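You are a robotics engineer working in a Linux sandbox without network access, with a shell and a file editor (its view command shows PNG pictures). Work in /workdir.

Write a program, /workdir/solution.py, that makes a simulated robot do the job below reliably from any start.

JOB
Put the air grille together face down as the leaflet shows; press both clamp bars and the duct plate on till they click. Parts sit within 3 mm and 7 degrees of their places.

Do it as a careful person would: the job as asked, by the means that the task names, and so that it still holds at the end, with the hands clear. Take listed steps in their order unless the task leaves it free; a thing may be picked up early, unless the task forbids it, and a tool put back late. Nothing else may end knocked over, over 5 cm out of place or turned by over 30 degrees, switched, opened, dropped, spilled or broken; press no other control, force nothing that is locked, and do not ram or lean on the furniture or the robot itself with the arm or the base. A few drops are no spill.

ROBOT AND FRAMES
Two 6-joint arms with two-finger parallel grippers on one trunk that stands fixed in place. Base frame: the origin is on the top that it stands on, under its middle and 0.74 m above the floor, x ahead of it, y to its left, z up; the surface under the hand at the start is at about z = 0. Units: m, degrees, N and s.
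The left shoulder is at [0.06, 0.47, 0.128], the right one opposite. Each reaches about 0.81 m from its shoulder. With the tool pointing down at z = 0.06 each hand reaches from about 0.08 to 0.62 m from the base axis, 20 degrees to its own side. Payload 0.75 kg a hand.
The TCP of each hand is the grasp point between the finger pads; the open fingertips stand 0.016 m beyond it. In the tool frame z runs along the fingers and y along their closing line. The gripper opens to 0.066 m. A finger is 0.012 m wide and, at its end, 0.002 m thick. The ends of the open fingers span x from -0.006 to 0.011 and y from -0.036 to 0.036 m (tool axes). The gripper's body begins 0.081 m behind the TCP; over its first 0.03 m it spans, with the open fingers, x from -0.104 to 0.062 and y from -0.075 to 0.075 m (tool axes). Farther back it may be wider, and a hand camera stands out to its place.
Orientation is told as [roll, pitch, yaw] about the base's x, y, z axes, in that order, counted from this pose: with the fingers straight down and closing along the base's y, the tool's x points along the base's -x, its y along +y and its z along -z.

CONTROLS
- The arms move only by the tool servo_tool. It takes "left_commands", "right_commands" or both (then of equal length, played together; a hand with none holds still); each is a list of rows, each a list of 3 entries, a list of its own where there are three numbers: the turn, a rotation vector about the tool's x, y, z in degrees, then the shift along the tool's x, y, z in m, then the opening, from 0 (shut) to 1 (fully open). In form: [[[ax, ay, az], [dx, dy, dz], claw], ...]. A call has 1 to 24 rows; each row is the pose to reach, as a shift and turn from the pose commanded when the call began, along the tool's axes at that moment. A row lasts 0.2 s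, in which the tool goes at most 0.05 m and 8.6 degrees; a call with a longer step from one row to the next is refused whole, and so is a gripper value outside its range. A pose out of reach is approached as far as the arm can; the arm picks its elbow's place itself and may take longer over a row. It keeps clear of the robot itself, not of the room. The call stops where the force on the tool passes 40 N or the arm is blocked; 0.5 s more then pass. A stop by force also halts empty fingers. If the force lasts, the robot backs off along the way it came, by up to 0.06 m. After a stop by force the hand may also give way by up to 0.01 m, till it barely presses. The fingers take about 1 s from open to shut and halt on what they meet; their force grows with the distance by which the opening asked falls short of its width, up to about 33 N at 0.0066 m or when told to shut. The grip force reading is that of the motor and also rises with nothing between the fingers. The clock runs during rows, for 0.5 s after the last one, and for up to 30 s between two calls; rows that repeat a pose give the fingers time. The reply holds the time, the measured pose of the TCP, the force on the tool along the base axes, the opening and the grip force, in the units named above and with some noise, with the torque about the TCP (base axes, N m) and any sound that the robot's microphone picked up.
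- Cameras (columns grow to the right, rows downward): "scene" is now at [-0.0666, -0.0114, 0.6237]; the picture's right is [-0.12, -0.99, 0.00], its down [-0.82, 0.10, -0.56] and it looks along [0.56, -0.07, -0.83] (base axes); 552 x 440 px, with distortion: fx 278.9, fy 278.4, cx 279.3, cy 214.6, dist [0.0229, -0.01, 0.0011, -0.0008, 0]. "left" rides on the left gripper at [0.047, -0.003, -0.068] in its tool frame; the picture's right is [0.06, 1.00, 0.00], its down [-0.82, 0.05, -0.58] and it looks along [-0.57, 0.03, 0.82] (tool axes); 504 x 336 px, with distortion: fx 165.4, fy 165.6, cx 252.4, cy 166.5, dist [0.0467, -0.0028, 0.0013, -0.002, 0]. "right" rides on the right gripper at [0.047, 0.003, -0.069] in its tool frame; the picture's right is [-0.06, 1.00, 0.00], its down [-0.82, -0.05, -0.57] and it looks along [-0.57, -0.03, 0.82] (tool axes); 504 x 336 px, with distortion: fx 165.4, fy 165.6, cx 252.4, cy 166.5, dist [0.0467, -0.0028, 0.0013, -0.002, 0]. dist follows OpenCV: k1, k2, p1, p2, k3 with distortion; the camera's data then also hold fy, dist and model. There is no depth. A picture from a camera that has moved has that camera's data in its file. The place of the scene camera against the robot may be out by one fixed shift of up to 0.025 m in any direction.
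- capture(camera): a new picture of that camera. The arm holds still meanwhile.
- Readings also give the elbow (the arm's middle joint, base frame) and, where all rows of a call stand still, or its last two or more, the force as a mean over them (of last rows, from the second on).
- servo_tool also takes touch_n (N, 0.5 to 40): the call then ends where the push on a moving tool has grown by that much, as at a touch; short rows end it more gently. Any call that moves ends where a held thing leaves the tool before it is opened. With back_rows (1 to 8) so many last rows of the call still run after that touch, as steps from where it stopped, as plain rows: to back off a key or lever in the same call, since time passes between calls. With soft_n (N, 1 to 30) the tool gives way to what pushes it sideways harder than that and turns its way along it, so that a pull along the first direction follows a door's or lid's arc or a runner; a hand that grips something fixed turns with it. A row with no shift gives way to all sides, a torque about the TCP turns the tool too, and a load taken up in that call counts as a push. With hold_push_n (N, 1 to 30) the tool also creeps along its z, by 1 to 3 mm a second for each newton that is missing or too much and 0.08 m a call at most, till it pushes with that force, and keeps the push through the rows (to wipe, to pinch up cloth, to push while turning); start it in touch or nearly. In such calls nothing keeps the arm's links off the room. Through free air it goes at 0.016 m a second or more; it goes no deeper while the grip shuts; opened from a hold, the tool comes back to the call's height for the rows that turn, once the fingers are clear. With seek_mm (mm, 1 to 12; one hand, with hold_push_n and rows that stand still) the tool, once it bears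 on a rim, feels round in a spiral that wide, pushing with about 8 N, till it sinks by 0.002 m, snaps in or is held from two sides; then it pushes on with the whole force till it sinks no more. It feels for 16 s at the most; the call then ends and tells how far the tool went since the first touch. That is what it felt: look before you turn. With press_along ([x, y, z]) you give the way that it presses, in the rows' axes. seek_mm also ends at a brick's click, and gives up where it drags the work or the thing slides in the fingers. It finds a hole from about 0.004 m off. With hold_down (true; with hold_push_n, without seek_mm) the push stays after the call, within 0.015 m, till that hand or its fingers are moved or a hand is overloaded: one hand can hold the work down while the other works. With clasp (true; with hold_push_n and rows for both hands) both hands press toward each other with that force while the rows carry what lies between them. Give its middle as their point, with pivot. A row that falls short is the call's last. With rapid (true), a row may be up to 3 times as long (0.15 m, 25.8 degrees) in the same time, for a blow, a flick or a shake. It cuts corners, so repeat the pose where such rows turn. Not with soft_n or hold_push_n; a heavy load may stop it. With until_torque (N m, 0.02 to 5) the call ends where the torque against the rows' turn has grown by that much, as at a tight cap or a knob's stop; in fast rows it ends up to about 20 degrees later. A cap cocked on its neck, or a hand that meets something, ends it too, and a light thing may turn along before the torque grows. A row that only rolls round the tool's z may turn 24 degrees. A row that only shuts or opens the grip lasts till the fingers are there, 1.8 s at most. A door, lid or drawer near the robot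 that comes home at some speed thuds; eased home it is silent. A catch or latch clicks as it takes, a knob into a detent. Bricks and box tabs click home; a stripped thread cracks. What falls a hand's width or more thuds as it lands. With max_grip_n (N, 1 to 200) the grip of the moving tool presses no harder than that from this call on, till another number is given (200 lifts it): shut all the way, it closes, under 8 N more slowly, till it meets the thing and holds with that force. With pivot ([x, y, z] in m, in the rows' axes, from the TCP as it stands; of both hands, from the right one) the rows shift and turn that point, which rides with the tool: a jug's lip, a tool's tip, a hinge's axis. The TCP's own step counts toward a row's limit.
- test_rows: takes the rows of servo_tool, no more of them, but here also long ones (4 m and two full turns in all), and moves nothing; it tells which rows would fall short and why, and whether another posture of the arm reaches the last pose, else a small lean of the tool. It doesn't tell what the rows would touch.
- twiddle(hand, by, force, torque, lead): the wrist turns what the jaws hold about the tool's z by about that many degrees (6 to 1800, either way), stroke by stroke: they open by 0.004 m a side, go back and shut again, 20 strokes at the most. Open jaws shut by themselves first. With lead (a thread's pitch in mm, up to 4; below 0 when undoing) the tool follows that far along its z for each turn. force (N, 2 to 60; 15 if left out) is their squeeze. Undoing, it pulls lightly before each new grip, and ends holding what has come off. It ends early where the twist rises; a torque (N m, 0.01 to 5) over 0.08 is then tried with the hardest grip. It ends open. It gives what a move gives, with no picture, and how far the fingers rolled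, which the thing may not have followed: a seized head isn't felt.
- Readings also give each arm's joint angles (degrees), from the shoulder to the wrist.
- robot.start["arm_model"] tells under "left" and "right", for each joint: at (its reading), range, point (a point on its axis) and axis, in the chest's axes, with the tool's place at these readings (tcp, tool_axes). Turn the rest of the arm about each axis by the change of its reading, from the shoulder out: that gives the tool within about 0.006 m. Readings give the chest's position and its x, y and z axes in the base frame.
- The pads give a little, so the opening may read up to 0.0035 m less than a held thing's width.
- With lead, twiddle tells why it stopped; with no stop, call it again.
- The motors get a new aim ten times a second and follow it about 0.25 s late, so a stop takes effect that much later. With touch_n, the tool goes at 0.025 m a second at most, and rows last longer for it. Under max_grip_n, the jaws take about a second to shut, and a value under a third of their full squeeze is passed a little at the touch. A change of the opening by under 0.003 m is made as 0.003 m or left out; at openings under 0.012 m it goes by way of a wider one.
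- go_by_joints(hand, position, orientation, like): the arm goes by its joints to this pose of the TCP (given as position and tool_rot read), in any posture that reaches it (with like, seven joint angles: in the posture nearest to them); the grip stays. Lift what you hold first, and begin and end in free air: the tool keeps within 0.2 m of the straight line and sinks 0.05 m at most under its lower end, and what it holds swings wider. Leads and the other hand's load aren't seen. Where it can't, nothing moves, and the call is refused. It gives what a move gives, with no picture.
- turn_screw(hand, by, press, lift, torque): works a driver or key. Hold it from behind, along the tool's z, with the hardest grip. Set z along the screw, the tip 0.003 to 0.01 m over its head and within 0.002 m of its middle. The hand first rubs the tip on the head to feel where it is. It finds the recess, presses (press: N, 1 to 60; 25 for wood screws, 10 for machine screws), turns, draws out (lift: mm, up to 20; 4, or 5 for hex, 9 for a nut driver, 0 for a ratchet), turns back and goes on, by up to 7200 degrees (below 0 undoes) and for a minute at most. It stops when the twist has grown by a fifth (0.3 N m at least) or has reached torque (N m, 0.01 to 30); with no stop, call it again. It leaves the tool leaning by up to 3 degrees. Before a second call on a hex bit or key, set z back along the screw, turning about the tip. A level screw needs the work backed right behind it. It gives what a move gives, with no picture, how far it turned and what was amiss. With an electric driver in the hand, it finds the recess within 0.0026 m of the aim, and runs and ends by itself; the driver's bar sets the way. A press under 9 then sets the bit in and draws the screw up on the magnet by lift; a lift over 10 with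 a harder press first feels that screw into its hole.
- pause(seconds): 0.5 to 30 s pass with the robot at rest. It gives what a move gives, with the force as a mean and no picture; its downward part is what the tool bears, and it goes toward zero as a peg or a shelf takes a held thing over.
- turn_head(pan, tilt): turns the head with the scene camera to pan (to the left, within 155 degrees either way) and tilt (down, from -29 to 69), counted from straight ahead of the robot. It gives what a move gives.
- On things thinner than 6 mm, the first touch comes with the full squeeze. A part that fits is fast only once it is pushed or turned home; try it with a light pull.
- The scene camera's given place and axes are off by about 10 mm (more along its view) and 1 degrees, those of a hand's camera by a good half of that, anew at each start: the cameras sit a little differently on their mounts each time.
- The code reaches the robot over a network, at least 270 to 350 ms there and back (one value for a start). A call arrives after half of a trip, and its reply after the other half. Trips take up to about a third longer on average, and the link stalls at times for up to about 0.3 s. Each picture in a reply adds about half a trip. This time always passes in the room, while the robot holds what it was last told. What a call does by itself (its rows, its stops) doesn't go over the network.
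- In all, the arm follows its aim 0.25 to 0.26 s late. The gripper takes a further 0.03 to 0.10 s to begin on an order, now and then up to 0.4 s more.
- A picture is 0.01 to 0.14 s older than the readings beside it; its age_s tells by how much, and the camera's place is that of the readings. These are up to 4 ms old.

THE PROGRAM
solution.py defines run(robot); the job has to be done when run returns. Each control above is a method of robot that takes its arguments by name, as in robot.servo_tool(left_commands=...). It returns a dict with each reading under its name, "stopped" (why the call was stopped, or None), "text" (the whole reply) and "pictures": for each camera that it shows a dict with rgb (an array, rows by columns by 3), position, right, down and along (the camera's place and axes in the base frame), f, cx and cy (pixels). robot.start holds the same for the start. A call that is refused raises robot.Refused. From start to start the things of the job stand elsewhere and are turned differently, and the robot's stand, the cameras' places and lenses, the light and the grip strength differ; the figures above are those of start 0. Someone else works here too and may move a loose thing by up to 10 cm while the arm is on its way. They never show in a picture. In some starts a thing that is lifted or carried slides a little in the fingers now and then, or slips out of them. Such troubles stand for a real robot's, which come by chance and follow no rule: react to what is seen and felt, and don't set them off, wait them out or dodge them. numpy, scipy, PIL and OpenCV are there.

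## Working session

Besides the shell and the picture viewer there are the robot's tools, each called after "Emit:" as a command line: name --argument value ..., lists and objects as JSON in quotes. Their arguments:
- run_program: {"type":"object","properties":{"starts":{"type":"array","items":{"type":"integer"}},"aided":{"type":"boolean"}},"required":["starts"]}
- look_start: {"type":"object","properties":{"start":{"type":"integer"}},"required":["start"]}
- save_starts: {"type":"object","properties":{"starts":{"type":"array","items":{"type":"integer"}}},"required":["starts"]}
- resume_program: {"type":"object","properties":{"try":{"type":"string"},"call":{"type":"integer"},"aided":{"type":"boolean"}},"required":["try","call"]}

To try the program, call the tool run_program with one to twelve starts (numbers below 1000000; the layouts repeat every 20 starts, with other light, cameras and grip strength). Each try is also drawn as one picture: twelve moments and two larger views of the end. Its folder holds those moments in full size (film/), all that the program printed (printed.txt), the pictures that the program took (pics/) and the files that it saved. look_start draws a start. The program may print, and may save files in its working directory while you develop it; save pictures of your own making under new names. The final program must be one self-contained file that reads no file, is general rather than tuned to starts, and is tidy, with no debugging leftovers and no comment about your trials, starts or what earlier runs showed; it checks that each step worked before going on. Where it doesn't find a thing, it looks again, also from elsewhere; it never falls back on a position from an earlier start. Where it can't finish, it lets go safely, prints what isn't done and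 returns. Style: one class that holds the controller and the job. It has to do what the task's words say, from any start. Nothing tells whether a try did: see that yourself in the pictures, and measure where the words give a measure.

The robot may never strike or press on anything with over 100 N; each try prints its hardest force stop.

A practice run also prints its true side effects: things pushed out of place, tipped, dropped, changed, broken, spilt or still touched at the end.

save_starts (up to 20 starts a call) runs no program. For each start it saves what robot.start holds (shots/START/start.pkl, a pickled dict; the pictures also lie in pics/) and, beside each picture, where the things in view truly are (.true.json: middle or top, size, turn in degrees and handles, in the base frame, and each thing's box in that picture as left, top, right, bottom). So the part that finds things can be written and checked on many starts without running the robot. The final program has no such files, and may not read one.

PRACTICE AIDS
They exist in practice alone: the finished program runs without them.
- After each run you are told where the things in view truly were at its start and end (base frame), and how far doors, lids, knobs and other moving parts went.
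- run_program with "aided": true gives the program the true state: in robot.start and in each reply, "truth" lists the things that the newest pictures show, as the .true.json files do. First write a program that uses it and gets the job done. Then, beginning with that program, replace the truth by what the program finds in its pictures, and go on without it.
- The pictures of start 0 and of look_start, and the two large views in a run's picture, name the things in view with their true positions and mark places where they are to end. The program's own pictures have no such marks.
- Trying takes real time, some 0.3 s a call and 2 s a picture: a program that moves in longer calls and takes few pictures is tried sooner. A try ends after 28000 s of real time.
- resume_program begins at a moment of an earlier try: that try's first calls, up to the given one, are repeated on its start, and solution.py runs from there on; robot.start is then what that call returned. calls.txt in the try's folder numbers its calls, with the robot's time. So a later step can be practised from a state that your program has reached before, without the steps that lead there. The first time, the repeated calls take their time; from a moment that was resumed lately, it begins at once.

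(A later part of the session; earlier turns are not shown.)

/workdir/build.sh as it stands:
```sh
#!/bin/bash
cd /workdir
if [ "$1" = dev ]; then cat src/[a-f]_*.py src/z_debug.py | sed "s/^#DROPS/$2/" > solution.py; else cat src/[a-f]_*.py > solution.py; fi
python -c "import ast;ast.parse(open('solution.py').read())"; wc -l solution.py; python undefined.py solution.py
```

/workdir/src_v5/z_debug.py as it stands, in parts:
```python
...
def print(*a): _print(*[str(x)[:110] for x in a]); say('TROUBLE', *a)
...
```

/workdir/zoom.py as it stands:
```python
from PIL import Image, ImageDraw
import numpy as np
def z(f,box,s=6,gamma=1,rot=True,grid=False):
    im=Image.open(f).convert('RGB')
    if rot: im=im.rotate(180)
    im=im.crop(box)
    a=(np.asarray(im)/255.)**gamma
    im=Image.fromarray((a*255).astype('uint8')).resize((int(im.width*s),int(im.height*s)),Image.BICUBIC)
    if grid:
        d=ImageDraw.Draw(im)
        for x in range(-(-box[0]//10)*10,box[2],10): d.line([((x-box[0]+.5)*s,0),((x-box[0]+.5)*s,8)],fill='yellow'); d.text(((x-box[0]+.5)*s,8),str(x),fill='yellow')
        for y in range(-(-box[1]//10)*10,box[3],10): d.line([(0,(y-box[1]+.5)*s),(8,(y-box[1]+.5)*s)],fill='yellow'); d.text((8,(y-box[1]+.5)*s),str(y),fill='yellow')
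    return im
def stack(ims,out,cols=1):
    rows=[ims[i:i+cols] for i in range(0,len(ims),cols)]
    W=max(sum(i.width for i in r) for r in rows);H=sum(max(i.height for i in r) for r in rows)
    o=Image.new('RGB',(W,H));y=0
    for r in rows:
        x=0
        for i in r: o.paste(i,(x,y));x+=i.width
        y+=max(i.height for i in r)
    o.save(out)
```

```bash
cd /workdir; sed -n 401,741p src/f_job.py
```

```text
        """Whether all seats still to fill could be reached, with some length of arm to `spare`."""
        return all(any(self.reachable('right' if kind in (CASSETTE, PLATE) else 'left', mouth @ grip, spare)
                       for mouth in self.mouths(frame, kind, seat)[:1] for _, grip in grips(kind)[::-1])
                   for kind, seat in STEPS[len(self.fitted):])

    # ------------------------------------------------------------ handling

    def grasp(self, hand, thing, grip, slack, margin=6):
        """Comes down on a thing, looking once more from close by, and shuts the fingers on it."""
        arm, kind = self.arms[hand], thing.kind
        clear = flat(z=kind.top - kind.pinch[2] + margin)
        arm.opening = kind.wide if kind.slim else max(kind.wide, 40)
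        self.travel(hand, thing.pose @ clear @ grip, min(self.tool(hand)[2, 3] - 10, 120))
        expect(self.sight([self.look(hand)], thing, 6, 2, slack, 0.45), f'the {kind.name} is not where it was')
        arm.opening = kind.wide
        self.steady(hand, thing.pose @ clear @ grip, 1.5)
        if kind is FLAT_SLAT:
            self.glide(hand, thing.pose @ grip, 4)
        else:
            self.steady(hand, thing.pose @ grip, 1)
        seen = inv(self.tool(hand)) @ thing.pose
        self.grip(hand, 0)
        if kind in (BAR, FLAT_SLAT) and abs(arm.width - kind.rolled.thick) < abs(arm.width - kind.thick):
            thing.kind = kind.rolled
        if abs(arm.width - thing.kind.thick) > 1.4:
            thing.kind = kind
            self.grip(hand, kind.wide)
            raise Trouble(f'the fingers missed the {kind.name}')
        # Shutting centres the thing between the pads and turns it parallel to them.
        tips = pose((3, 0, 16))
        miss = unpose(inv(tips) @ seen @ grip @ tips)
        thing.in_hand = tips @ pose(miss[:3] * (1, 0, 1), miss[3:] * (0, 1, 0)) @ inv(grip @ tips)
        thing.home = thing.pose
        arm.held = thing

    def release(self, hand):
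        arm = self.arms[hand]
        kind, arm.held = arm.held.kind, None
        self.grip(hand, kind.loose)

    def shift_frame(self, in_reach):
        """Slides the frame as little as is needed to make `in_reach(frame pose, spare length)` hold."""
        start = level(self.frame.pose)
        if in_reach(start, 0 if self.fitted else 6):
            return
        corners = list(product((-105, 105), (-105, 105), (0,)))

        def bother(T):
            """The boards lie close by on both sides, so going sideways counts for more."""
            before, after = apply(start, corners)[:, 1], apply(T, corners)[:, 1]
            return gap(FRAME, start, T) + 3 * max(after.max() - before.max(), before.min() - after.min(), 0)

        goals = sorted((flat(x, y) @ start @ flat(yaw=yaw) for x, y, yaw in
                        product(range(-100, 1, 10), range(-90, 91, 10), range(-25, 26, 5))), key=bother)
        goal = next((T for T in goals if in_reach(T, 12)), None)
        expect(goal is not None, 'the frame is out of reach')
        hand = self.free_hand(start)
        self.sight_frame(self.hover(hand, start, CLOSE_ABOVE))
        grip = self.plan(hand, self.frame, [raised(goal, 25)])
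        expect(grip is not None, 'the frame is out of reach')
        self.grasp(hand, self.frame, grip, LEVEL)
        self.glide(hand, level(goal, self.frame.pose[2, 3]) @ inv(self.frame.in_hand), 5)
        self.release(hand)
        self.rise(hand, 45)
        self.sight_frame(self.hover(hand, goal, CLOSE_ABOVE), 15, 5)

    def approach(self, part, seat):
        """Brings a hand over a part and tells whether it is there."""
        hand, grip = self.plan_pick(part, seat)
        if not hand:
            return False
        racked = part.kind is SLAT and part.tidy
        self.park(OTHER[hand])
        self.arms[hand].opening = SLAT.wide if racked else OPEN
        self.travel(hand, within_reach(hand, part.pose @ grip @ pose((0, 0, -60))))
        return self.sight([self.look(hand)], part, 12 if racked else 20, 90 if part.kind is SHUTTER else 8,
                          LEVEL if part.kind.slim else TILTED, 0.7 if part.kind.slim and part.tidy else 0.5,
                          (0, -8) if part.tidy else (0,))

    def leads(self, kind):
        """The known loose parts of a kind and, when they are used up, the places where one might be."""
        yield from [part for part in self.loose if part.kind.name == kind.name]
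        overview = self.overview()
        explain(overview, bodies(self.known()))
        likely = [thing.pose for form in ((FLAT_SLAT, SLAT) if kind is SLAT else (kind,))
                  for thing in self.spot(overview, form)[:2]]
        for T in likely + [self.frame.pose] + SEARCH_PLACES:
            self.loose.append(new_thing(kind, T, strayed=True))
            yield self.loose[-1]

    def find(self, kind, seat):
        """A loose part of this kind, with a hand over it."""
        for part in self.leads(kind):
            for _ in range(3):
                if part.strayed and not self.hunt(part):
                    break
                if self.approach(part, seat):
                    return part
                part.strayed = True
            self.loose.remove(part)
        raise Trouble(f'no {kind.name} is to be found')

    def pick(self, kind, seat):
        """Finds a part and lifts it."""
        self.shift_frame(self.seats_in_reach)
        part = self.find(kind, seat)
        if part.kind.slim and part.tidy:
            part.pose = level(part.pose)
        # Should the grip fail, the part is looked for anew.
        part.strayed = True
        hand, grip = self.plan_pick(part, seat)
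        expect(hand, f'the {kind.name} is out of reach')
        self.park(OTHER[hand])
        self.grasp(hand, part, grip, LEVEL if part.kind.slim else TILTED, 6 if part.tidy else 14)
        self.loose.remove(part)
        self.rise(hand, 30)
        return hand

    def hand_over(self, giver):
        """Passes a slat or bar to the other hand, which takes it a quarter turn further round."""
        taker, part = OTHER[giver], self.arms[giver].held
        kind, side = part.kind.rolled, SIDE[giver]
        middle = part.in_hand @ facing_away(part) @ flat(z=part.kind.top / 2)
        self.park(taker)
        self.travel(giver, pose(MEETING, (-45 * side, 0, 0)) @ inv(middle), MEETING[2])
        turned = new_thing(kind, self.tool(giver) @ middle @ pose(turn=(90 * side, 0, 0)) @ flat(0, 0, -kind.top / 2, 180))
        turned.tidy = False
        grip = tips_at(kind.pinch, 0, 20)
        self.arms[taker].opening = OPEN
        self.travel(taker, turned.pose @ flat(z=70) @ grip, 0)
        views = []
        for aside in (-50 * np.sign(turned.pose[2, 1]), 0):
            self.glide(taker, turned.pose @ flat(0, aside, 45) @ grip)
            views.append(self.look(taker))
        fits = search(views, kind, turned.pose, 15, 9, TILTED, heights=(0, -7, 7))
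        expect(fits and fits[0].score > 0.45, f'the {kind.name} is not seen in the other hand')
        turned.pose = fits[0].pose
        self.arms[giver].held = None
        try:
            self.grasp(taker, turned, grip, LEVEL)
        finally:
            self.arms[giver].held = part
        turned.home = part.home
        self.release(giver)
        self.rise(giver, 60)
        self.park(giver)
        return taker

    def above(self, part, height):
        """The tool's pose for holding a part over its seat with its underside at a height."""
        return self.frame.pose @ raised(part.seat, height - part.seat[2, 3]) @ inv(part.in_hand)

    def bring_over(self, hand, seat):
        """Carries the held part to its seat, the way round that suits the arm best."""
        part = self.arms[hand].held
        kind, grip = part.kind, inv(part.in_hand)
        self.shift_frame(lambda frame, spare: any(self.reachable(hand, mouth @ grip, spare - 6)
                                                  for mouth in self.mouths(frame, kind, seat)))
        strains = [self.strain(hand, within_reach(hand, mouth @ grip), self.watcher(hand, kind))
                   + stretch(hand, mouth @ grip) - stretch(hand, within_reach(hand, mouth @ grip))
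                   for mouth in self.mouths(self.frame.pose, kind, seat)]
        part.seat = seat @ flat(yaw=kind.period * np.argmin(strains))
        if kind in (CASSETTE, PLATE):
            self.watch(OTHER[hand])
        else:
            self.park(OTHER[hand])
        # Held a little ahead, a long part leaves the near rim in view and shows its own near end well.
        first = self.above(part, kind.mouth + 18) @ pose((0 if kind in (CASSETTE, PLATE) else -12, 0, 0))
        self.travel(hand, within_reach(hand, first), first[2, 3] + 7)
        self.measure(hand, afresh=True)

    def line_up(self, hand, part):
        for _ in range(4):
            self.steady(hand, self.above(part, part.kind.mouth + (4 if part.tidy else 7)))
            miss = self.measure(hand)
            if abs(miss[:2]).max() < 0.9 and abs(miss[5]) < (2 if part.kind is SHUTTER else 0.6):
                return
        expect(abs(miss[:2]).max() < 3, f'the {part.kind.name} cannot be brought over its seat')

    def enter(self, hand, part):
        """Dips a slat or bar below the rim. An end that catches there tips it, which tells which way it is off."""
        for _ in range(4):
            self.line_up(hand, part)
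            before = part.in_hand
            self.glide(hand, self.above(part, part.kind.mouth - 7), 4)
            self.measure(hand)
            tipped = unpose(inv(before) @ part.in_hand)[4]
            if abs(tipped) < 1.6:
                return
            self.rise(hand, 14)
            part.in_hand = part.in_hand @ flat(-2 * np.sign(tipped))
        raise Trouble(f'the {part.kind.name} catches on the rim')

    def lower_in(self, hand, seat):
        """Lines the held part up over its seat and lowers it in."""
        part = self.arms[hand].held
        kind = part.kind
        self.bring_over(hand, seat)
        if kind.slim:
            self.enter(hand, part)
        else:
            self.line_up(hand, part)
            self.glide(hand, self.above(part, kind.mouth - 3), 4)
        if kind is SLAT:
            self.steady(hand, self.above(part, 19))
        self.clicked = False
        self.glide(hand, self.above(part, seat[2, 3] + (kind in (BAR, PLATE))), 5)
        miss = self.measure(hand)
        expect(self.clicked or miss[2] < (4.5 if part.tidy else 7) and abs(miss[3:5]).max() < 5,
               f'the {kind.name} did not go in')

    def leave(self, hand):
        """Lets go of the part in its seat."""
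        self.placed = self.arms[hand].held
        self.release(hand)

    def press_home(self, hand):
        """Presses the held part and lets go of it if it clicks. A bar is first gripped near its middle."""
        part = self.arms[hand].held
        if part.kind is BAR and not self.clicked:
            self.grip(hand, BAR.loose)
            seated = self.frame.pose @ raised(part.seat, 1)
            tools = [seated @ facing_away(part) @ tips_at(BETWEEN_SLATS, 0, lean) for lean in range(10, 36, 5)]
            self.steady(hand, min(tools, key=lambda T: max(stretch(hand, T), LONGEST - 15)), 0.8)
            part.in_hand = inv(self.tool(hand)) @ seated
            self.grip(hand, 0)
        try:
            self.press(hand)
        finally:
            if self.clicked:
                self.leave(hand)
        self.lift_off(hand)
        return self.clicked

    def place(self, kind, seat):
        """Takes a part, turns it the right way up, and leaves it in its seat. Gives the hand that did so."""
        hand = next((hand for hand, arm in self.arms.items() if arm.held), None) or self.pick(kind, seat)
        if self.arms[hand].held.kind is not kind:
            hand = self.hand_over(hand)
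        if kind not in (BAR, PLATE):
            self.lower_in(hand, seat)
            self.leave(hand)
            self.rise(hand, 45)
            return hand
        for presses in range(4):
            # A bar that goes into its seat and will not click is upside down.
            if kind is BAR and presses == 2:
                hand = self.hand_over(self.hand_over(hand))
            self.lower_in(hand, seat)
            if self.press_home(hand):
                return hand
            expect(not self.placed, f'the {kind.name} came loose again')
        raise Trouble(f'the {kind.name} did not click')

    def confirm(self, views):
        """Whether the part just placed is seen in its seat; if so, it counts as part of the frame from now on."""
        part, work = self.placed, assembled(self.fitted + [self.placed])
        fits = search(views, work, level(self.frame.pose), 9, 2, LEVEL)
        if not fits or fits[0].score < 0.45:
            return False
        self.frame.pose = fits[0].pose
        part.pose = self.frame.pose @ part.seat
        slack = (0.7, 0.7, 1, 1, 0.7, 0.5) if part.kind.slim else (3, 3, 3, 3, 3, 5)
        if not self.sight(views, part, 1, 0, slack) or (abs(self.off_seat(part)) > (3, 3, 4, 5, 5, 6)).any():
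            return False
        self.fitted.append(part)
        self.frame.kind, self.placed = work, None
        return True

    def fit(self, kind, seat):
        """Puts a part into its seat and checks it, from all round if the first look leaves doubt."""
        if not self.placed:
            hand = self.place(kind, seat)
            self.arms[hand].opening = OPEN
            self.glide(hand, within_reach(hand, self.tool(hand) @ pose((-10, 0, 0))))
            if self.confirm([self.look(hand)]):
                return
            self.find_frame()
        if kind in (BAR, PLATE) and not self.clicked or not self.confirm(self.look_all_round(self.frame.pose)):
            self.loose.insert(0, new_thing(kind, self.frame.pose @ seat, strayed=True))
            self.placed = None
            raise Trouble(f'the {kind.name} is not in its seat')

    def put_back(self, hand):
        """Sets the held part down where it was taken from."""
        part = self.arms[hand].held
        goal = part.home @ inv(part.in_hand)
        self.park(OTHER[hand])
        self.travel(hand, within_reach(hand, raised(goal, 25)), goal[2, 3] + part.kind.mouth + 16)
        self.steady(hand, within_reach(hand, raised(goal, 12)))
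        self.glide(hand, within_reach(hand, goal), 5)
        self.loose.insert(0, new_thing(part.kind, part.pose, strayed=True))
        self.release(hand)
        self.rise(hand, 45)

    def free_hands(self, let_go):
        """Gets both hands into the open and notes where a part fell; puts a held part back if told to `let_go`."""
        for arm in self.arms.values():
            if arm.held and (arm.width < arm.held.kind.thick - 1.2 or 'left the tool' in self.reply['text']):
                self.loose.insert(0, new_thing(arm.held.kind, arm.held.pose, strayed=True))
                arm.held = None
        for hand, arm in sorted(self.arms.items(), key=lambda item: item[1].held is not None):
            if self.tool(hand)[2, 3] < 200:
                self.lift_off(hand, 50)
            else:
                self.take_hold(hand)
            if arm.held and let_go:
                self.put_back(hand)

    def persist(self, step, attempts):
        """Carries out a step, getting clear and starting it anew after each mishap; False if it never works."""
        for attempt in range(attempts):
            try:
                if attempt:
                    self.free_hands(let_go=attempt % 2 == 0)
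                    if self.frame:
                        self.find_frame()
                step()
                return True
            except (Trouble, self.robot.Refused) as trouble:
                print(trouble)
        return False

    def stand_clear(self):
        self.free_hands(let_go=True)
        for hand in SIDE:
            self.park(hand)

    def run(self):
        self.persist(self.stand_clear, 2)
        if self.persist(self.get_bearings, 3):
            for kind, seat in STEPS:
                if not self.persist(partial(self.fit, kind, seat), 8):
                    break
        self.persist(self.stand_clear, 3)
        missing = [kind.name for kind, _ in STEPS[len(self.fitted):]]
        print('Not fitted: ' + ', '.join(missing) if missing else 'The grille is assembled.')


def run(robot):
    GrilleJob(robot).run()
```

```bash
cd /workdir; cat src/z_debug.py; cat chk.py ev2.py ev.py u3.py; ls runs | tail -30
```

```text
# ---- development only
import pickle, time, traceback, os
np.set_printoptions(precision=1, suppress=True, linewidth=200)
LOG = open('dev.txt', 'w'); SHOTS = []; NSHOT = [0]; T0 = time.time(); SHOTFILE = open('shots.pk', 'wb')
DROPS = {}; MODE = ''
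#DROPS
_print = print
def say(*a): _print(*a, file=LOG, flush=True)
def print(*a): _print(*[str(x)[:110] for x in a]); say('TROUBLE', *a)
_search = search
def flush(keep=0):
    while len(SHOTS) > keep: pickle.dump(SHOTS.pop(0), SHOTFILE); SHOTFILE.flush()
def NAME(shape): return next((n for n, k in globals().items() if isinstance(k, Record) and getattr(k, 'shape', None) is shape), 'FRAME')
def search(views, kind, around, reach, turn, slack, others=(), *a, **k):
    t = time.process_time(); fs = _search(views, kind, around, reach, turn, slack, others, *a, **k)
    for view in views:
        if hasattr(view, 'fits'): view.fits += [(NAME(kind.shape), f.pose, f.score, around) for f in fs[:1 if reach < 100 else 3]]
    say('   search', NAME(kind.shape), reach, ' ; '.join(f'sc {f.score:.2f} d {unpose(inv(around) @ f.pose)}' for f in fs[:1]), [round(float(f.score), 2) for f in fs[1:3]], f'{time.process_time() - t:.1f}s')
    return fs
class Spy:
    def __init__(s, robot): s.r = robot; s.start = robot.start; s.Refused = robot.Refused; s.n = 0; s.truth = None
    def __getattr__(s, name):
        def call(**k):
            r = getattr(s.r, name)(**k); s.n += 1
            if r.get('truth'): s.truth = r['truth']
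            extra = [l for l in r['text'].split('\n') if not re.match(r'(time|left_|right_|chest|head pan|left joints|right joints)', l)]
            if name != 'capture' and (extra or r['stopped']): say(f'  #{s.n} {name} !!', extra or r['stopped'], {a: b for a, b in k.items() if a.endswith('_n')})
            return r
        return call
class Debug(GrilleJob):
    def look(s, camera):
        flush(3)
        raw = {}
        r0 = s.robot
        class Tap:
            def capture(_, camera): raw.update(r0.capture(camera=camera)); return raw
        s.robot = Tap()
        try: v = super().look(camera)
        finally: s.robot = r0
        v.fits = []
        SHOTS.append(dict(call=r0.n, cam=camera, pic=raw['pictures'][camera], camera=v.camera, fits=v.fits, truth=raw.get('truth'),
                          frame=s.frame and s.frame.pose, fitted=[(NAME(q.kind.shape), q.seat) for q in s.fitted], loose=[(NAME(q.kind.shape), q.pose, q.strayed) for q in s.loose],
                          held={h: (NAME(a.held.kind.shape), a.held.in_hand) for h, a in s.arms.items() if a.held},
                          tools={h: s.tool(h) for h in SIDE}, mounts={h: a.mount for h, a in s.arms.items()}, widths={h: a.width for h, a in s.arms.items()}))
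        say(f'  look {NSHOT[0]} {camera} #{r0.n} t={s.reply["time"]} real={time.time()-T0:.0f}'); NSHOT[0] += 1
        return v
    def tr(s, name, near):
        L = [t for t in s.robot.truth or [] if t['name'].endswith(name)]
        if L:
            t = min(L, key=lambda t: norm(np.array(t['centre']) * 1000 - near[:3, 3] - (0, 0, 8)))
            return flat(*np.array(t['centre'][:2]) * 1000, t['centre'][2] * 1000 - t['size'][2] * 500, t['yaw'] + 90 * ('bar' in name)), t['tilt']
    def sight_held(s, view, p, afresh):
        a = p.pose
        try: super().sight_held(view, p, afresh)
        finally: view.fits.append((NAME(p.kind.shape), p.pose, 1, a)); say('   held d', unpose(inv(a) @ p.pose))
    def rel(s, p):
        a, b = s.tr('frame', s.frame.pose), s.tr(p.kind.name, p.pose)
        if a and b:
            F = a[0] @ flat(yaw=180 * round((yaw_of(s.frame.pose) - yaw_of(a[0])) / 180)); u = unpose(inv(p.seat) @ inv(F) @ b[0]); return f'truth {u[:3]} yaw {wrap(u[5], p.kind.period):.0f} tilt {b[1]}'
    def measure(s, hand, afresh=False):
        m = super().measure(hand, afresh)
        say('   MEASURE', m, s.rel(s.arms[hand].held), 'F', s.reply[hand + '_wrist_force'])
        return m
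    def confirm(s, views):
        p = s.placed; r = super().confirm(views); say('   CHECK', p.kind.name, s.off_seat(p), s.rel(p), r); return r
    def calibrate(s, hand, thing):
        r = super().calibrate(hand, thing); say('offsets', hand, s.arms[hand].offsets, r); return r
    def grasp(s, hand, thing, grip, *a, **k):
        say('PLAN', hand, NAME(thing.kind.shape), len(s.fitted), 'lean', round(180 - tilt_of(grip)), 'at', unpose(thing.pose), 'tidy', thing.tidy)
        return super().grasp(hand, thing, grip, *a, **k)
    def grip(s, hand, opening):
        try: super().grip(hand, opening)
        finally: say(f'  grip {hand} {opening} -> {s.arms[hand].width:.1f} #{s.robot.n}', s.reply[hand + '_finger_force'])
    def press(s, hand, *a, **k):
        A = s.tool(hand); r = super().press(hand, *a, **k); say('  pressed', s.tool(hand)[:3, 3] - A[:3, 3], s.reply[hand + '_wrist_force']); return r
    def hunt(s, part):
        r = GrilleJob.hunt(s, part); c = apply(part.pose, (0, 0, part.kind.top / 2))
        L = [t for t in s.robot.truth or [] if t['name'].endswith(part.kind.name)]
        t = L and min(L, key=lambda t: norm(np.array(t['centre']) * 1000 - c))
        say('>> HUNT', r, NAME(part.kind.shape), c, f'yaw {yaw_of(part.pose):.0f} tilt {tilt_of(part.pose):.0f}', t and f"truth {np.array(t['centre']) * 1000} yaw {t['yaw']} tilt {t['tilt']}")
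        return r
    def drop(s, hand, seat):
        """open the fingers somewhere on the way to the seat"""
        p = s.arms[hand].held; rng = np.random.default_rng(int(abs(s.robot.start['left_position'][0]) * 1e4) + len(s.fitted) + s.robot.n)
        p.seat = min((seat @ flat(yaw=y) for y in range(0, 360, p.kind.period)), key=lambda S: s.strain(hand, within_reach(hand, s.frame.pose @ raised(S, 50) @ inv(p.in_hand))) if 1 else 0)
        goal = within_reach(hand, s.above(p, p.kind.mouth + 25)); start = s.tool(hand); start[2, 3] = goal[2, 3]
        u = rng.uniform(0.15, 1); J = s.joints_for(hand, within_reach(hand, start)) * (1 - u) + u * s.joints_for(hand, goal)
        s.park(OTHER[hand]); s.travel(hand, tool_pose(hand, J), goal[2, 3]); say('DROP', round(u, 2), unpose(p.pose))
        s.arms[hand].opening = p.kind.thick + 12; s.arms[hand].held = None
        s.send(hand, [s.arms[hand].aim] * 3); s.loose.insert(0, new_thing(p.kind, p.pose, strayed=True)); s.rise(hand, 40)
    def bring_over(s, hand, seat):
        if DROPS.get(len(s.fitted)):
            DROPS[len(s.fitted)] -= 1; s.drop(hand, seat); raise Trouble('dropped on purpose')
        return super().bring_over(hand, seat)
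    def collect(s):
        s.stand_clear(); s.get_bearings(); k = int(abs(s.robot.start['left_position'][0]) * 1e4) % 4
        for kind, seat in STEPS[:k]: s.persist(partial(s.fit, kind, seat), 2)
        for kind, seat in STEPS[k:k + 3] + STEPS[7:8] + STEPS[9:11]:
            try:
                strays = [p for p in s.loose if p.strayed]; s.loose = [p for p in s.loose if not p.strayed]
                hand = s.pick(kind, seat); s.drop(hand, seat); lead = s.loose[0]
                say('VIEWS', NSHOT[0], NAME(kind.shape)); s.look_all_round(level(lead.pose, 0))
            except Trouble as t:
                print(t); s.free_hands(True)
for _n in ('hand_over', 'put_back', 'free_hands', 'find_frame'):
    def _wrap(n):
        def f(s, *a, **k):
            say('>>', n, [x if isinstance(x, (str, bool)) else getattr(getattr(x, 'kind', x), 'name', '') for x in a], k, f'#{s.robot.n}')
            return getattr(GrilleJob, n)(s, *a, **k)
        return f
    setattr(Debug, _n, _wrap(_n))
def run(robot):
    try: job = Debug(Spy(robot)); job.collect() if MODE == 'collect' else job.run()
    except Exception:
        say(traceback.format_exc()); print(traceback.format_exc().splitlines()[-1][:200])
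    finally:
        flush()
from dev import *
import re,os
exec(open('src/f_job.py').read())
# chk.py RUNPREFIX: last true pose of every part against the frame
def T_of(t): return flat(*np.array(t['centre'][:2])*1000,t['centre'][2]*1000-t['size'][2]*500,t['yaw']+90*('bar' in t['name']))
for d in sorted(glob.glob(f'runs/{sys.argv[1]}*'),key=lambda d:int(d.split('start')[1])):
    r=os.path.basename(d);S=loadrun(r);last={}
    for sh in S:
        tr=sh['truth'] or []
        F=[t for t in tr if t['name']=='grille frame']
        if not F or sh['frame'] is None: continue
        F=T_of(F[0]);F=F@flat(yaw=180*round((yaw_of(sh['frame'])-yaw_of(F))/180))
        for i,(n,seat) in enumerate(sh['fitted']+[(None,None)]):
            if n is None:
                if i>=len(STEPS) or sh['held']: continue
                k,seat=STEPS[i]
            else: k=globals()[n]
            for t in tr:
                if t['name'].endswith(k.name):
                    u=unpose(inv(F@seat)@T_of(t));u[5]=wrap(u[5],k.period)
                    if norm(u[:2])<9: last[i]=(u,t['tilt'])
    out=[]
    for name,ids in (('slat',range(7)),('bar',(7,8)),('cas',(9,)),('pl',(10,)),('sh',(11,))):
        U=[np.r_[norm(last[i][0][:3]),abs(last[i][0][5]),min(last[i][1],abs(180-last[i][1]))] for i in ids if i in last]
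        out.append(f"{name}{len(U)} "+('%.1f/%.0f/%.0f'%tuple(np.max(U,0)) if U else '-'))
    txt=open(d+'/dev.txt').read()
    print(r,' '.join(out),'snaps',txt.count('snap'),'pops',txt.count('pop'),'thud',txt.count('thud'),'hunts',txt.count('HUNT'),'troubles',txt.count('TROUBLE')-1,re.findall(r'END.*',txt))
import sys,re
# ev2.py run [from] [to]: key events only
L=open(f'runs/{sys.argv[1]}/dev.txt').read().split('\n');look='';out=[];on=False;frm=sys.argv[2] if len(sys.argv)>2 else 'DROP|TROUBLE'
for l in L:
    l=re.sub(r' +',' ',l).strip().replace('[ ','[').replace(' ]',']')
    if l.startswith('look'): look=l.split()[1]
    if re.search(frm,l): on=True
    if on and re.match(r'DROP|TROUBLE|>> (HUNT|hand|put)|PLAN|grip \w+ 0|CHECK|#\d+|pressed',l):
        if l.startswith('CHECK'): l=l[:12]+l[-5:]
        if 'on purpose' not in l: out.append(f'L{look} '+l.replace('>> ','').replace('servo_tool !! ','')[:130])
    if l.startswith('CHECK') and l.endswith('True') and on: on=False;out.append('--')
print('\n'.join(out))
import sys,re
# ev.py run from_pattern [to_pattern]: compact log
L=open(f'runs/{sys.argv[1]}/dev.txt').read().split('\n')
a=next(i for i,l in enumerate(L) if re.search(sys.argv[2],l))
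b=next((i for i,l in enumerate(L) if i>a and len(sys.argv)>3 and re.search(sys.argv[3],l)),len(L)-1)
out='';
for l in L[a:b+1]:
    l=re.sub(r' +',' ',l).strip().replace('[ ','[').replace(' ]',']')
    if l.startswith('look'): w=l.split();out+=f'\nL{w[1]}{w[2][0]}{w[3]} ';continue
    if l.startswith('search FRAME'):
        m=re.search(r'sc ([\d.]+)',l);out+=f'F{m.group(1) if m else "-"} ' if int(l.split()[2])<20 else l[7:70]+' ';continue
    if l.startswith('search'): out+=re.sub(r' [\d.]+s$','',l[7:])[:90]+' ';continue
    if l.startswith('held'):
        v=re.search(r'\[(.*)\]',l).group(1).split();out+=f'h({v[0]},{v[2]},p{v[4]}) ';continue
    if l.startswith('MEASURE'): out+='M'+l[8:].split(' F ')[0].replace('truth','T');continue
    out+='\n'+l[:150]
print(out)
from dev import *
ims=[]
for r,ids in eval(sys.argv[1]):
    S=loadrun(r)
    for i in ids: ims.append(show(viewof(S[i]),[] if 'raw' in sys.argv else fitsof(S[i]),s=float(sys.argv[3]),gamma=.8,crop=eval(sys.argv[4]),text=f'{r} {i}'))
stack(ims,'v/a.png',int(sys.argv[2]))
021_start4
021_start5
021_start8
022_start3
023_start40
023_start41
023_start42
023_start44
023_start45
023_start46
023_start47
023_start48
023_start49
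023_start50
024_start47
024_start51
024_start52
024_start53
024_start54
024_start55
024_start56
024_start57
024_start58
024_start59
025_start60
025_start62
025_start63
025_start64
025_start65
025_start68
```

```bash
cd /workdir; ls runs/025_start62 runs/025_start62/film | head -40; cat dev.py; python ev2.py 025_start62 | grep -v "stops so far" | head -70
```

```text
runs/025_start62:
calls.txt
dev.txt
film
film.png
pics
printed.txt
shots.pk
solution.py

runs/025_start62/film:
00_0s.png
01_35s.png
02_56s.png
03_101s.png
04_128s.png
05_151s.png
06_193s.png
07_247s.png
08_337s.png
09_446s.png
10_546s.png
11_696s.png
import glob,json,pickle,time,sys
exec(''.join(open(f).read() for f in sorted(glob.glob('/workdir/src/[a-e]_*.py'))))
from PIL import Image,ImageDraw
from zoom import stack
np.set_printoptions(precision=2,suppress=True,linewidth=200)
def loadv(f):
    d=json.load(open(f.replace('.png','.json')));d['rgb']=np.array(Image.open(f).convert('RGB'));v=make_view(d);v.raw=d['rgb'];v.name=f;return v
def darkmask(v):
    g=cv2.GaussianBlur(v.raw.astype('f4').max(2),(0,0),1);m=(g<42).astype('u1');m[:135]=0
    m=cv2.morphologyEx(m,cv2.MORPH_OPEN,np.ones((7,7),'u1'))
    n,l=cv2.connectedComponents(m);keep=set(l[-5:,:].ravel())|set(l[200:,:3].ravel())|set(l[200:,-3:].ravel());keep.discard(0)
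    v.hidden=cv2.dilate(np.isin(l,list(keep)).astype('u1'),np.ones((9,9),'u1'))>0
    return v
def show(v,fits,s=2,gamma=.7,crop=None,text=None,mask=False):
    """fits: (shape, pose[, colour])"""
    raw=v.raw.astype('f4')
    if mask: raw=raw+v.hidden[...,None]*np.array([0,0,70])+v.explained.any(0)[...,None]*np.array([0,50,0])
    im=cv2.resize(((raw.clip(0,255)/255.)**gamma*255).astype('u1'),None,fx=s,fy=s,interpolation=cv2.INTER_CUBIC)
    for sh,T,*c in fits:
        e=outline(v,sh,T)
        for u in e.pixels: cv2.circle(im,(int((u[0]+.5)*s),int((u[1]+.5)*s)),1 if s>2 else 0,c[0] if c else (0,255,0),-1)
    if crop is not None: im=im[int(crop[1]*s):int(crop[3]*s),int(crop[0]*s):int(crop[2]*s)]
    im=Image.fromarray(im)
    if text: ImageDraw.Draw(im).text((2,2),text,fill=(255,255,0))
    return im
def plot(series,title='',w=310,h=230,yr=None):
    im=Image.new('RGB',(w,h),'white');d=ImageDraw.Draw(im);P=np.array([(x,y) for x,y,*_ in series],float)
    lo,hi=P.min(0)-1e-6,P.max(0)+1e-6
    if yr: lo[1],hi[1]=yr
    f=lambda x,y:(32+(x-lo[0])/(hi[0]-lo[0])*(w-40),h-16-(y-lo[1])/(hi[1]-lo[1])*(h-30))
    for k in np.linspace(0,1,5):
        y=lo[1]+k*(hi[1]-lo[1]);d.line([f(lo[0],y),f(hi[0],y)],fill=(220,220,220));d.text((0,f(0,y)[1]-5),'%.2f'%y,fill='black')
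        x=lo[0]+k*(hi[0]-lo[0]);d.text((f(x,0)[0]-12,h-12),'%.0f'%x,fill='black')
    for x,y,c,*r in series:
        u,v=f(x,y);d.ellipse([u-2,v-2,u+2,v+2],fill=c if not r or r[0] else None,outline=c)
    d.text((60,0),title,fill='black');return im
def loadrun(d):
    import os
    if os.path.exists(f'/workdir/runs/{d}/shots.pkl'): return pickle.load(open(f'/workdir/runs/{d}/shots.pkl','rb'))
    f=open(f'/workdir/runs/{d}/shots.pk','rb');L=[]
    while True:
        try: L.append(pickle.load(f))
        except Exception: return L
def viewof(sh):
    v=make_view(sh['pic']);v.raw=sh['pic']['rgb'];v.camera=sh['camera'].copy()
    if sh['cam']!='scene': hide_fingers(v,sh['tools'][sh['cam']],sh['widths'][sh['cam']]+1)
    return v
def fitsof(sh):
    return [(globals()[n].shape,T) for n,T,sc,a in sh['fits']]
L19 DROP 0.21 [222.1 229. 80.6 -0.4 3.2 -84.8]
L23 HUNT True SLAT [220.3 233.1 18.] yaw -86 tilt 6 truth [217. 234. 19.] yaw -85.0 tilt 0
L24 PLAN left SLAT 1 lean 10 at [222.1 234.2 10.1 5. -3.5 -85.2] tidy False
L25 grip left 0 -> 7.2 #85 33.3
L25 TROUBLE the fingers missed the slat
L29 HUNT True SLAT [219. 233.6 17.8] yaw -90 tilt 7 truth [216. 234. 19.] yaw -89.0 tilt 0
L30 PLAN left SLAT 1 lean 10 at [221.3 234.5 9.8 5.6 -5.1 -89.8] tidy False
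L31 grip left 0 -> 7.0 #107 32.5
L31 TROUBLE the fingers missed the slat
L35 HUNT True SLAT [218.8 233. 17.5] yaw -90 tilt 7 truth [215. 234. 19.] yaw -89.0 tilt 0
L36 PLAN left SLAT 1 lean 10 at [221.2 234. 9. 5.3 -5.5 -89.9] tidy False
L37 grip left 0 -> 7.0 #126 33.2
L37 TROUBLE the fingers missed the slat
L41 HUNT True SLAT [218.9 234. 17.9] yaw -91 tilt 7 truth [215. 235. 19.] yaw -90.0 tilt 0
L42 PLAN left SLAT 1 lean 10 at [221.1 234.7 9.5 5.6 -5.5 -90.2] tidy False
L43 grip left 0 -> 7.2 #146 33.1
L43 TROUBLE the fingers missed the slat
L47 HUNT True SLAT [218.4 233.5 17.8] yaw -91 tilt 6 truth [215. 235. 19.] yaw -90.0 tilt 0
L48 PLAN left SLAT 1 lean 10 at [220.8 234.2 8.2 4.9 -5.1 -90.] tidy False
L49 grip left 0 -> 7.2 #169 32.7
L49 TROUBLE the fingers missed the slat
L53 HUNT True SLAT [218.4 233.5 17.8] yaw -91 tilt 7 truth [215. 235. 19.] yaw -90.0 tilt 0
L54 PLAN left SLAT 1 lean 10 at [220.6 235. 10.4 5.7 -5.3 -90.4] tidy False
L55 grip left 0 -> 7.2 #189 33.1
L55 TROUBLE the fingers missed the slat
L59 HUNT True SLAT [217.6 233.6 18.] yaw -91 tilt 7 truth [214. 235. 19.] yaw -90.0 tilt 0
L60 PLAN left SLAT 1 lean 10 at [219.8 234.7 9. 5.2 -5.1 -90.2] tidy False
L61 grip left 0 -> 7.2 #210 33.3
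L61 TROUBLE the fingers missed the slat
L61 TROUBLE Not fitted: slat, slat, slat, slat, slat, slat, clamp bar, clamp bar, filter cassette, duct plate, draught shutter
```

View /workdir/start0/pics/000_scene.png

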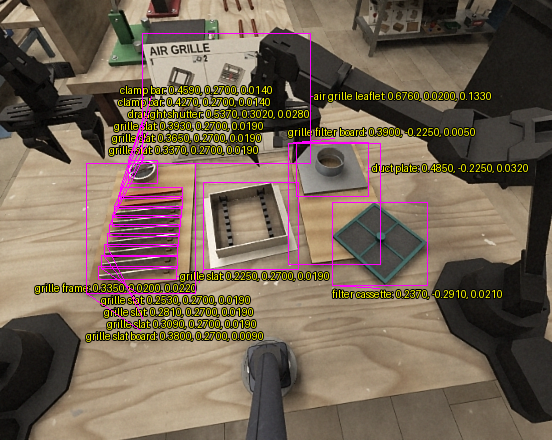

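```bash
cd /workdir; ./build.sh; cat undefined.py
```

```text
1431 solution.py
undefined []
no attr [] unused methods [] unused globals ['tilt_of'] long [472, 1067, 1216]
import ast,sys,builtins,re
src=open(sys.argv[1]).read();t=ast.parse(src)
defined=set(dir(builtins));used={}
for n in ast.walk(t):
    if isinstance(n,(ast.FunctionDef,ast.ClassDef)): defined.add(n.name)
    elif isinstance(n,ast.arg): defined.add(n.arg)
    elif isinstance(n,ast.alias): defined.add((n.asname or n.name).split('.')[0])
    elif isinstance(n,ast.ExceptHandler) and n.name: defined.add(n.name)
    elif isinstance(n,ast.Name):
        (used.setdefault(n.id,n.lineno) if isinstance(n.ctx,ast.Load) else defined.add(n.id))
print('undefined',[(k,v) for k,v in used.items() if k not in defined])
job=next(n for n in t.body if isinstance(n,ast.ClassDef) and n.name=='GrilleJob')
meth={f.name for f in job.body if isinstance(f,ast.FunctionDef)};at={};st=set()
for n in ast.walk(job):
    if isinstance(n,ast.Attribute) and isinstance(n.value,ast.Name) and n.value.id=='self': (at.setdefault(n.attr,n.lineno) if isinstance(n.ctx,ast.Load) else st.add(n.attr))
print('no attr',[k for k in at if k not in meth|st],'unused methods',[m for m in meth if m not in at and m not in('__init__','run')],
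 'unused globals',[n.name for n in t.body if isinstance(n,ast.FunctionDef) and n.name not in used and n.name!='run'],'long',[i+1 for i,l in enumerate(src.split('# ---- development')[0].split('\n')) if len(l)>120])
```

Emit:
run_program --starts '[100,106]'

```text
start 100: the program ran to its end; ended at 966 s after 410 calls; force stops 0; side effects: none; picture: runs/026_start100/film.png
truly, at the start (base frame, m): grille frame middle [0.335, 0.02, 0.022], turned -84.0 degrees; grille slat middle [0.225, 0.27, 0.019], turned -90.0 degrees; grille slat middle [0.253, 0.27, 0.019], turned -90.0 degrees; grille slat middle [0.281, 0.27, 0.019], turned -90.0 degrees; grille slat middle [0.309, 0.27, 0.019], turned -90.0 degrees; grille slat middle [0.337, 0.27, 0.019], turned -90.0 degrees; grille slat middle [0.365, 0.27, 0.019], turned -90.0 degrees; grille slat middle [0.393, 0.27, 0.019], turned -90.0 degrees; filter cassette middle [0.237, -0.291, 0.021], turned 123.0 degrees; draught shutter middle [0.537, 0.302, 0.028], turned -70.0 degrees; clamp bar middle [0.427, 0.27, 0.014], turned 0.0 degrees; clamp bar middle [0.459, 0.27, 0.014], turned 0.0 degrees; duct plate middle [0.485, -0.225, 0.032], turned -90.0 degrees; grille slat board middle [0.38, 0.27, 0.009], turned -90.0 degrees; grille filter board middle [0.39, -0.225, 0.005], turned -90.0 degrees; air grille leaflet middle [0.676, 0.02, 0.133], turned -90.0 degrees
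truly, at the end (base frame, m): grille frame middle [0.252, 0.096, 0.022], turned -91.0 degrees; draught shutter middle [0.253, 0.095, 0.079], turned -91.0 degrees; duct plate middle [0.252, 0.096, 0.059], turned 179.0 degrees; grille slat board middle [0.381, 0.309, 0.009], turned -91.0 degrees; grille filter board middle [0.39, -0.225, 0.005], turned -90.0 degrees
the frame is not where it was
stopped in row 18 (left hand): the held thing left the tool; the commanded pose is now the measured one
The grille is assembled.

start 106: the program ran to its end; ended at 1040 s after 466 calls; force stops 0; side effects: none; picture: runs/026_start106/film.png
truly, at the start (base frame, m): grille frame middle [0.38, -0.033, 0.022], turned -170.0 degrees; grille slat middle [0.22, 0.218, 0.019], turned -88.0 degrees; grille slat middle [0.248, 0.219, 0.019], turned -88.0 degrees; grille slat middle [0.276, 0.22, 0.019], turned -88.0 degrees; grille slat middle [0.304, 0.221, 0.019], turned -88.0 degrees; grille slat middle [0.332, 0.221, 0.019], turned -88.0 degrees; grille slat middle [0.36, 0.222, 0.019], turned -88.0 degrees; grille slat middle [0.388, 0.223, 0.019], turned -88.0 degrees; filter cassette middle [0.227, -0.291, 0.021], turned 175.0 degrees; draught shutter middle [0.56, 0.296, 0.027], turned 132.0 degrees; clamp bar middle [0.422, 0.224, 0.014], turned 2.0 degrees; clamp bar middle [0.454, 0.225, 0.014], turned 2.0 degrees; duct plate middle [0.485, -0.275, 0.032], turned -90.0 degrees; grille slat board middle [0.375, 0.223, 0.009], turned -88.0 degrees; grille filter board middle [0.39, -0.275, 0.005], turned -90.0 degrees; air grille leaflet middle [0.676, -0.03, 0.133], turned -90.0 degrees
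truly, at the end (base frame, m): grille frame middle [0.361, -0.038, 0.022], turned 173.0 degrees; draught shutter middle [0.36, -0.038, 0.079], turned 172.0 degrees; duct plate middle [0.361, -0.038, 0.059], turned -97.0 degrees; grille filter board middle [0.39, -0.275, 0.005], turned -90.0 degrees; grille slat board middle [0.375, 0.223, 0.009], turned -88.0 degrees
the frame is not where it was
the clamp bar is not where it was
The grille is assembled.
```

View /workdir/runs/026_start100/film.png

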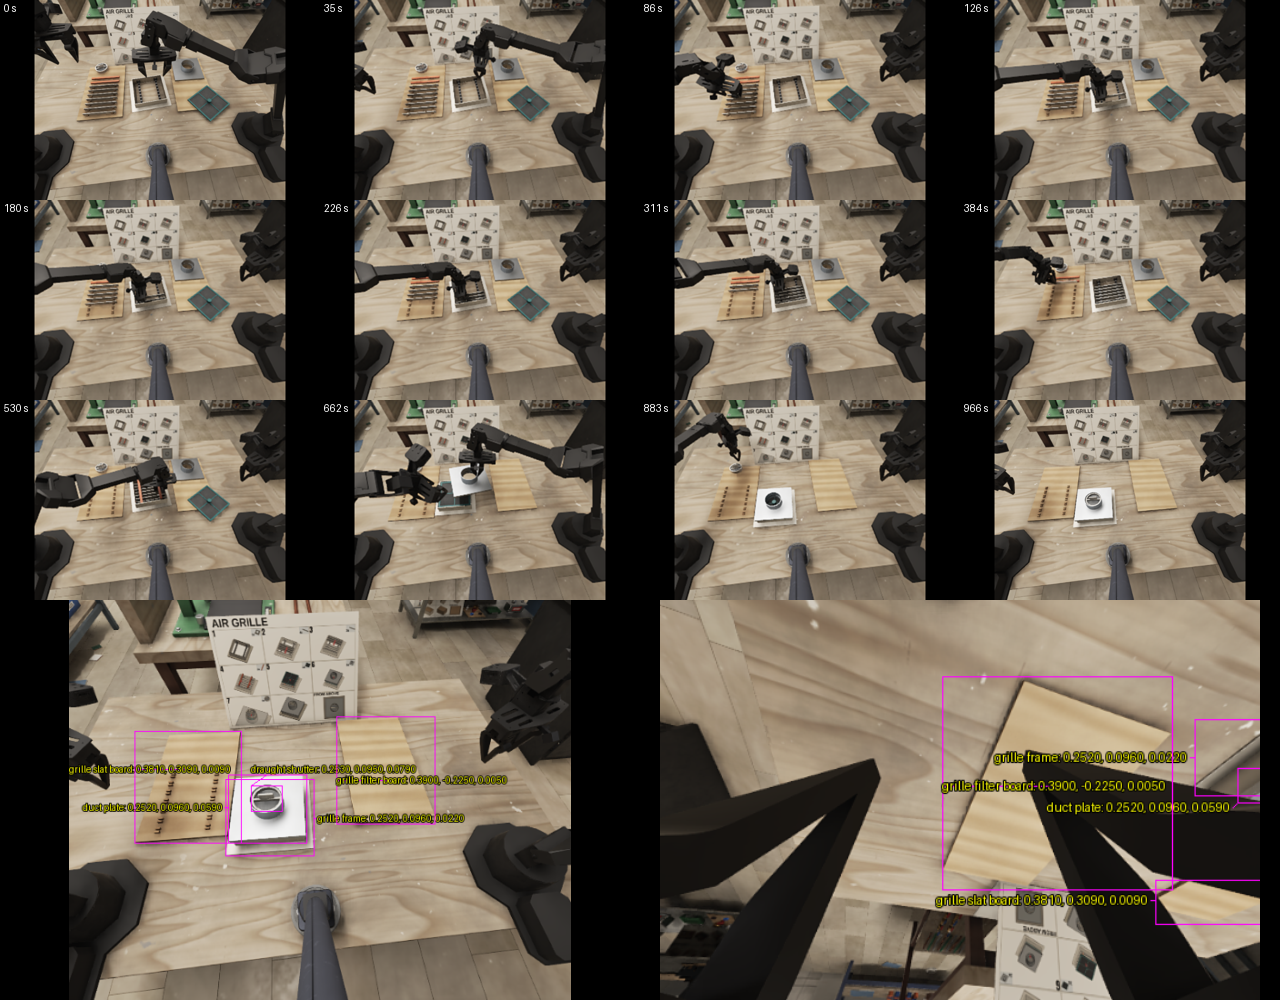

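```bash
cd /workdir; cat runs/026_start100/printed.txt; head -5 runs/026_start100/calls.txt | cut -c1-300; grep -n -i "stop\|left the" runs/026_start100/calls.txt | cut -c1-250 | head; ls runs/026_start100/pics | wc -l; ls runs/026_start100/pics | head -80 | tr '\n' ' '
```

```text
the frame is not where it was
stopped in row 18 (left hand): the held thing left the tool; the commanded pose is now the measured one
The grille is assembled.
1 1.3 s go_by_joints
2 2.4 s go_by_joints
3 5.2 s servo_tool
4 9.9 s servo_tool
5 10.2 s capture
226
000_left.json 000_left.png 000_right.json 000_right.png 000_scene.json 000_scene.png 006_scene.json 006_scene.png 009_right.json 009_right.png 012_right.json 012_right.png 015_right.json 015_right.png 018_right.json 018_right.png 022_left.json 022_left.png 025_left.json 025_left.png 028_left.json 028_left.png 031_left.json 031_left.png 034_left.json 034_left.png 036_left.json 036_left.png 043_left.json 043_left.png 050_left.json 050_left.png 053_left.json 053_left.png 056_left.json 056_left.png 063_left.json 063_left.png 068_left.json 068_left.png 070_left.json 070_left.png 073_left.json 073_left.png 079_left.json 079_left.png 082_left.json 082_left.png 084_left.json 084_left.png 089_left.json 089_left.png 094_left.json 094_left.png 096_left.json 096_left.png 098_left.json 098_left.png 104_left.json 104_left.png 108_left.json 108_left.png 110_left.json 110_left.png 114_left.json 114_left.png 119_left.json 119_left.png 121_left.json 121_left.png 124_left.json 124_left.png 129_left.json 129_left.png 133_left.json 133_left.png 135_left.json 135_left.png 139_left.json 139_left.png 
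```

```bash
cd /workdir; awk '$2>=520 && $2<=720' runs/026_start100/calls.txt | tr '\n' ';' | sed 's/servo_tool/st/g; s/capture/CAP/g'; echo; cat > pm.py <<'E'
import sys,glob,os
from PIL import Image,ImageDraw
from zoom import stack
# pm.py RUN from to cols scale: montage of a run's own pictures by call number
r,a,b,c,s=sys.argv[1],int(sys.argv[2]),int(sys.argv[3]),int(sys.argv[4]),float(sys.argv[5])
ims=[]
for f in sorted(glob.glob(f'runs/{r}/pics/*.png')):
    n=int(os.path.basename(f)[:3])
    if a<=n<=b:
        im=Image.open(f).convert('RGB');im=im.resize((int(im.width*s),int(im.height*s)));ImageDraw.Draw(im).text((2,2),os.path.basename(f),fill=(255,255,0));ims.append(im)
stack(ims,'v/a.png',c);print(len(ims))
E
ls runs/026_start100/pics/*.png | xargs -n1 basename | awk -F_ '$1>=250' | tr '\n' ' '
```

```text
253 521.1 s st;254 522.8 s st;255 523.1 s CAP;256 525.5 s st;257 527.1 s st;258 528.8 s st;259 530.4 s st;260 532.0 s st;261 532.5 s CAP;262 535.3 s st;263 535.6 s CAP;264 538.3 s st;265 538.7 s CAP;266 541.0 s st;267 542.9 s st;268 544.6 s st;269 546.2 s st;270 549.5 s st;271 552.7 s st;272 556.0 s st;273 559.2 s st;274 562.4 s st;275 564.1 s st;276 566.4 s st;277 567.5 s go_by_joints;278 569.1 s st;279 569.4 s CAP;280 576.1 s st;281 580.0 s st;282 580.3 s CAP;283 583.3 s st;284 583.6 s CAP;285 586.0 s st;286 587.9 s st;287 589.7 s st;288 594.1 s st;289 594.5 s CAP;290 600.0 s st;291 600.3 s CAP;292 603.4 s st;293 605.2 s st;294 606.8 s st;295 607.1 s CAP;296 610.5 s st;297 612.1 s st;298 612.4 s CAP;299 616.4 s st;300 618.4 s st;301 620.1 s st;302 620.5 s CAP;303 627.5 s st;304 631.3 s st;305 631.7 s CAP;306 635.2 s st;307 635.6 s CAP;308 638.0 s st;309 639.8 s st;310 641.7 s st;311 646.2 s st;312 646.5 s CAP;313 654.2 s st;314 654.5 s CAP;315 658.8 s st;316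 659.9 s go_by_joints;317 662.1 s st;318 663.2 s go_by_joints;319 667.8 s st;320 671.2 s st;321 671.5 s CAP;322 691.9 s st;323 695.9 s st;324 696.2 s CAP;325 701.5 s st;326 701.8 s CAP;327 705.0 s st;328 706.8 s st;329 708.5 s st;330 710.1 s st;331 711.7 s st;332 713.4 s st;333 715.2 s st;334 719.8 s st;
253_left.png 256_left.png 258_left.png 275_left.png 277_left.png 279_left.png 287_left.png 293_left.png 300_left.png 302_left.png 304_left.png 319_left.png 322_right.png 324_right.png 330_left.png 332_left.png 336_left.png 339_left.png 343_right.png 347_right.png 349_right.png 354_left.png 356_left.png 364_left.png 367_left.png 370_left.png 383_left.png 387_right.png 389_right.png 391_right.png 394_right.png 396_right.png 402_left.png 404_left.png 410_left.png 414_left.png 425_right.png 429_left.png 431_left.png 433_left.png 435_left.png 437_left.png 439_left.png 445_left.png 448_left.png 451_left.png 455_left.png 
```

```bash
cd /workdir; cat > pm.py <<'E'
import sys,glob,os
from PIL import Image,ImageDraw
from zoom import stack
# pm.py RUN t0 t1 cols scale: montage of a run's own pictures by robot time
r,a,b,c,s=sys.argv[1],float(sys.argv[2]),float(sys.argv[3]),int(sys.argv[4]),float(sys.argv[5])
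caps=[l.split() for l in open(f'runs/{r}/calls.txt') if 'capture' in l]
ims=[]
for cap,f in zip(caps,sorted(glob.glob(f'runs/{r}/pics/*.png'))[3:]):
    if a<=float(cap[1])<=b:
        im=Image.open(f).convert('RGB');im=im.resize((int(im.width*s),int(im.height*s)));ImageDraw.Draw(im).text((2,2),f'#{cap[0]} {cap[1]}s '+os.path.basename(f),fill=(255,255,0));ims.append(im)
stack(ims,'v/a.png',c);print(len(ims))
E
python pm.py 026_start100 565 700 4 0.7
```

```text
14
```

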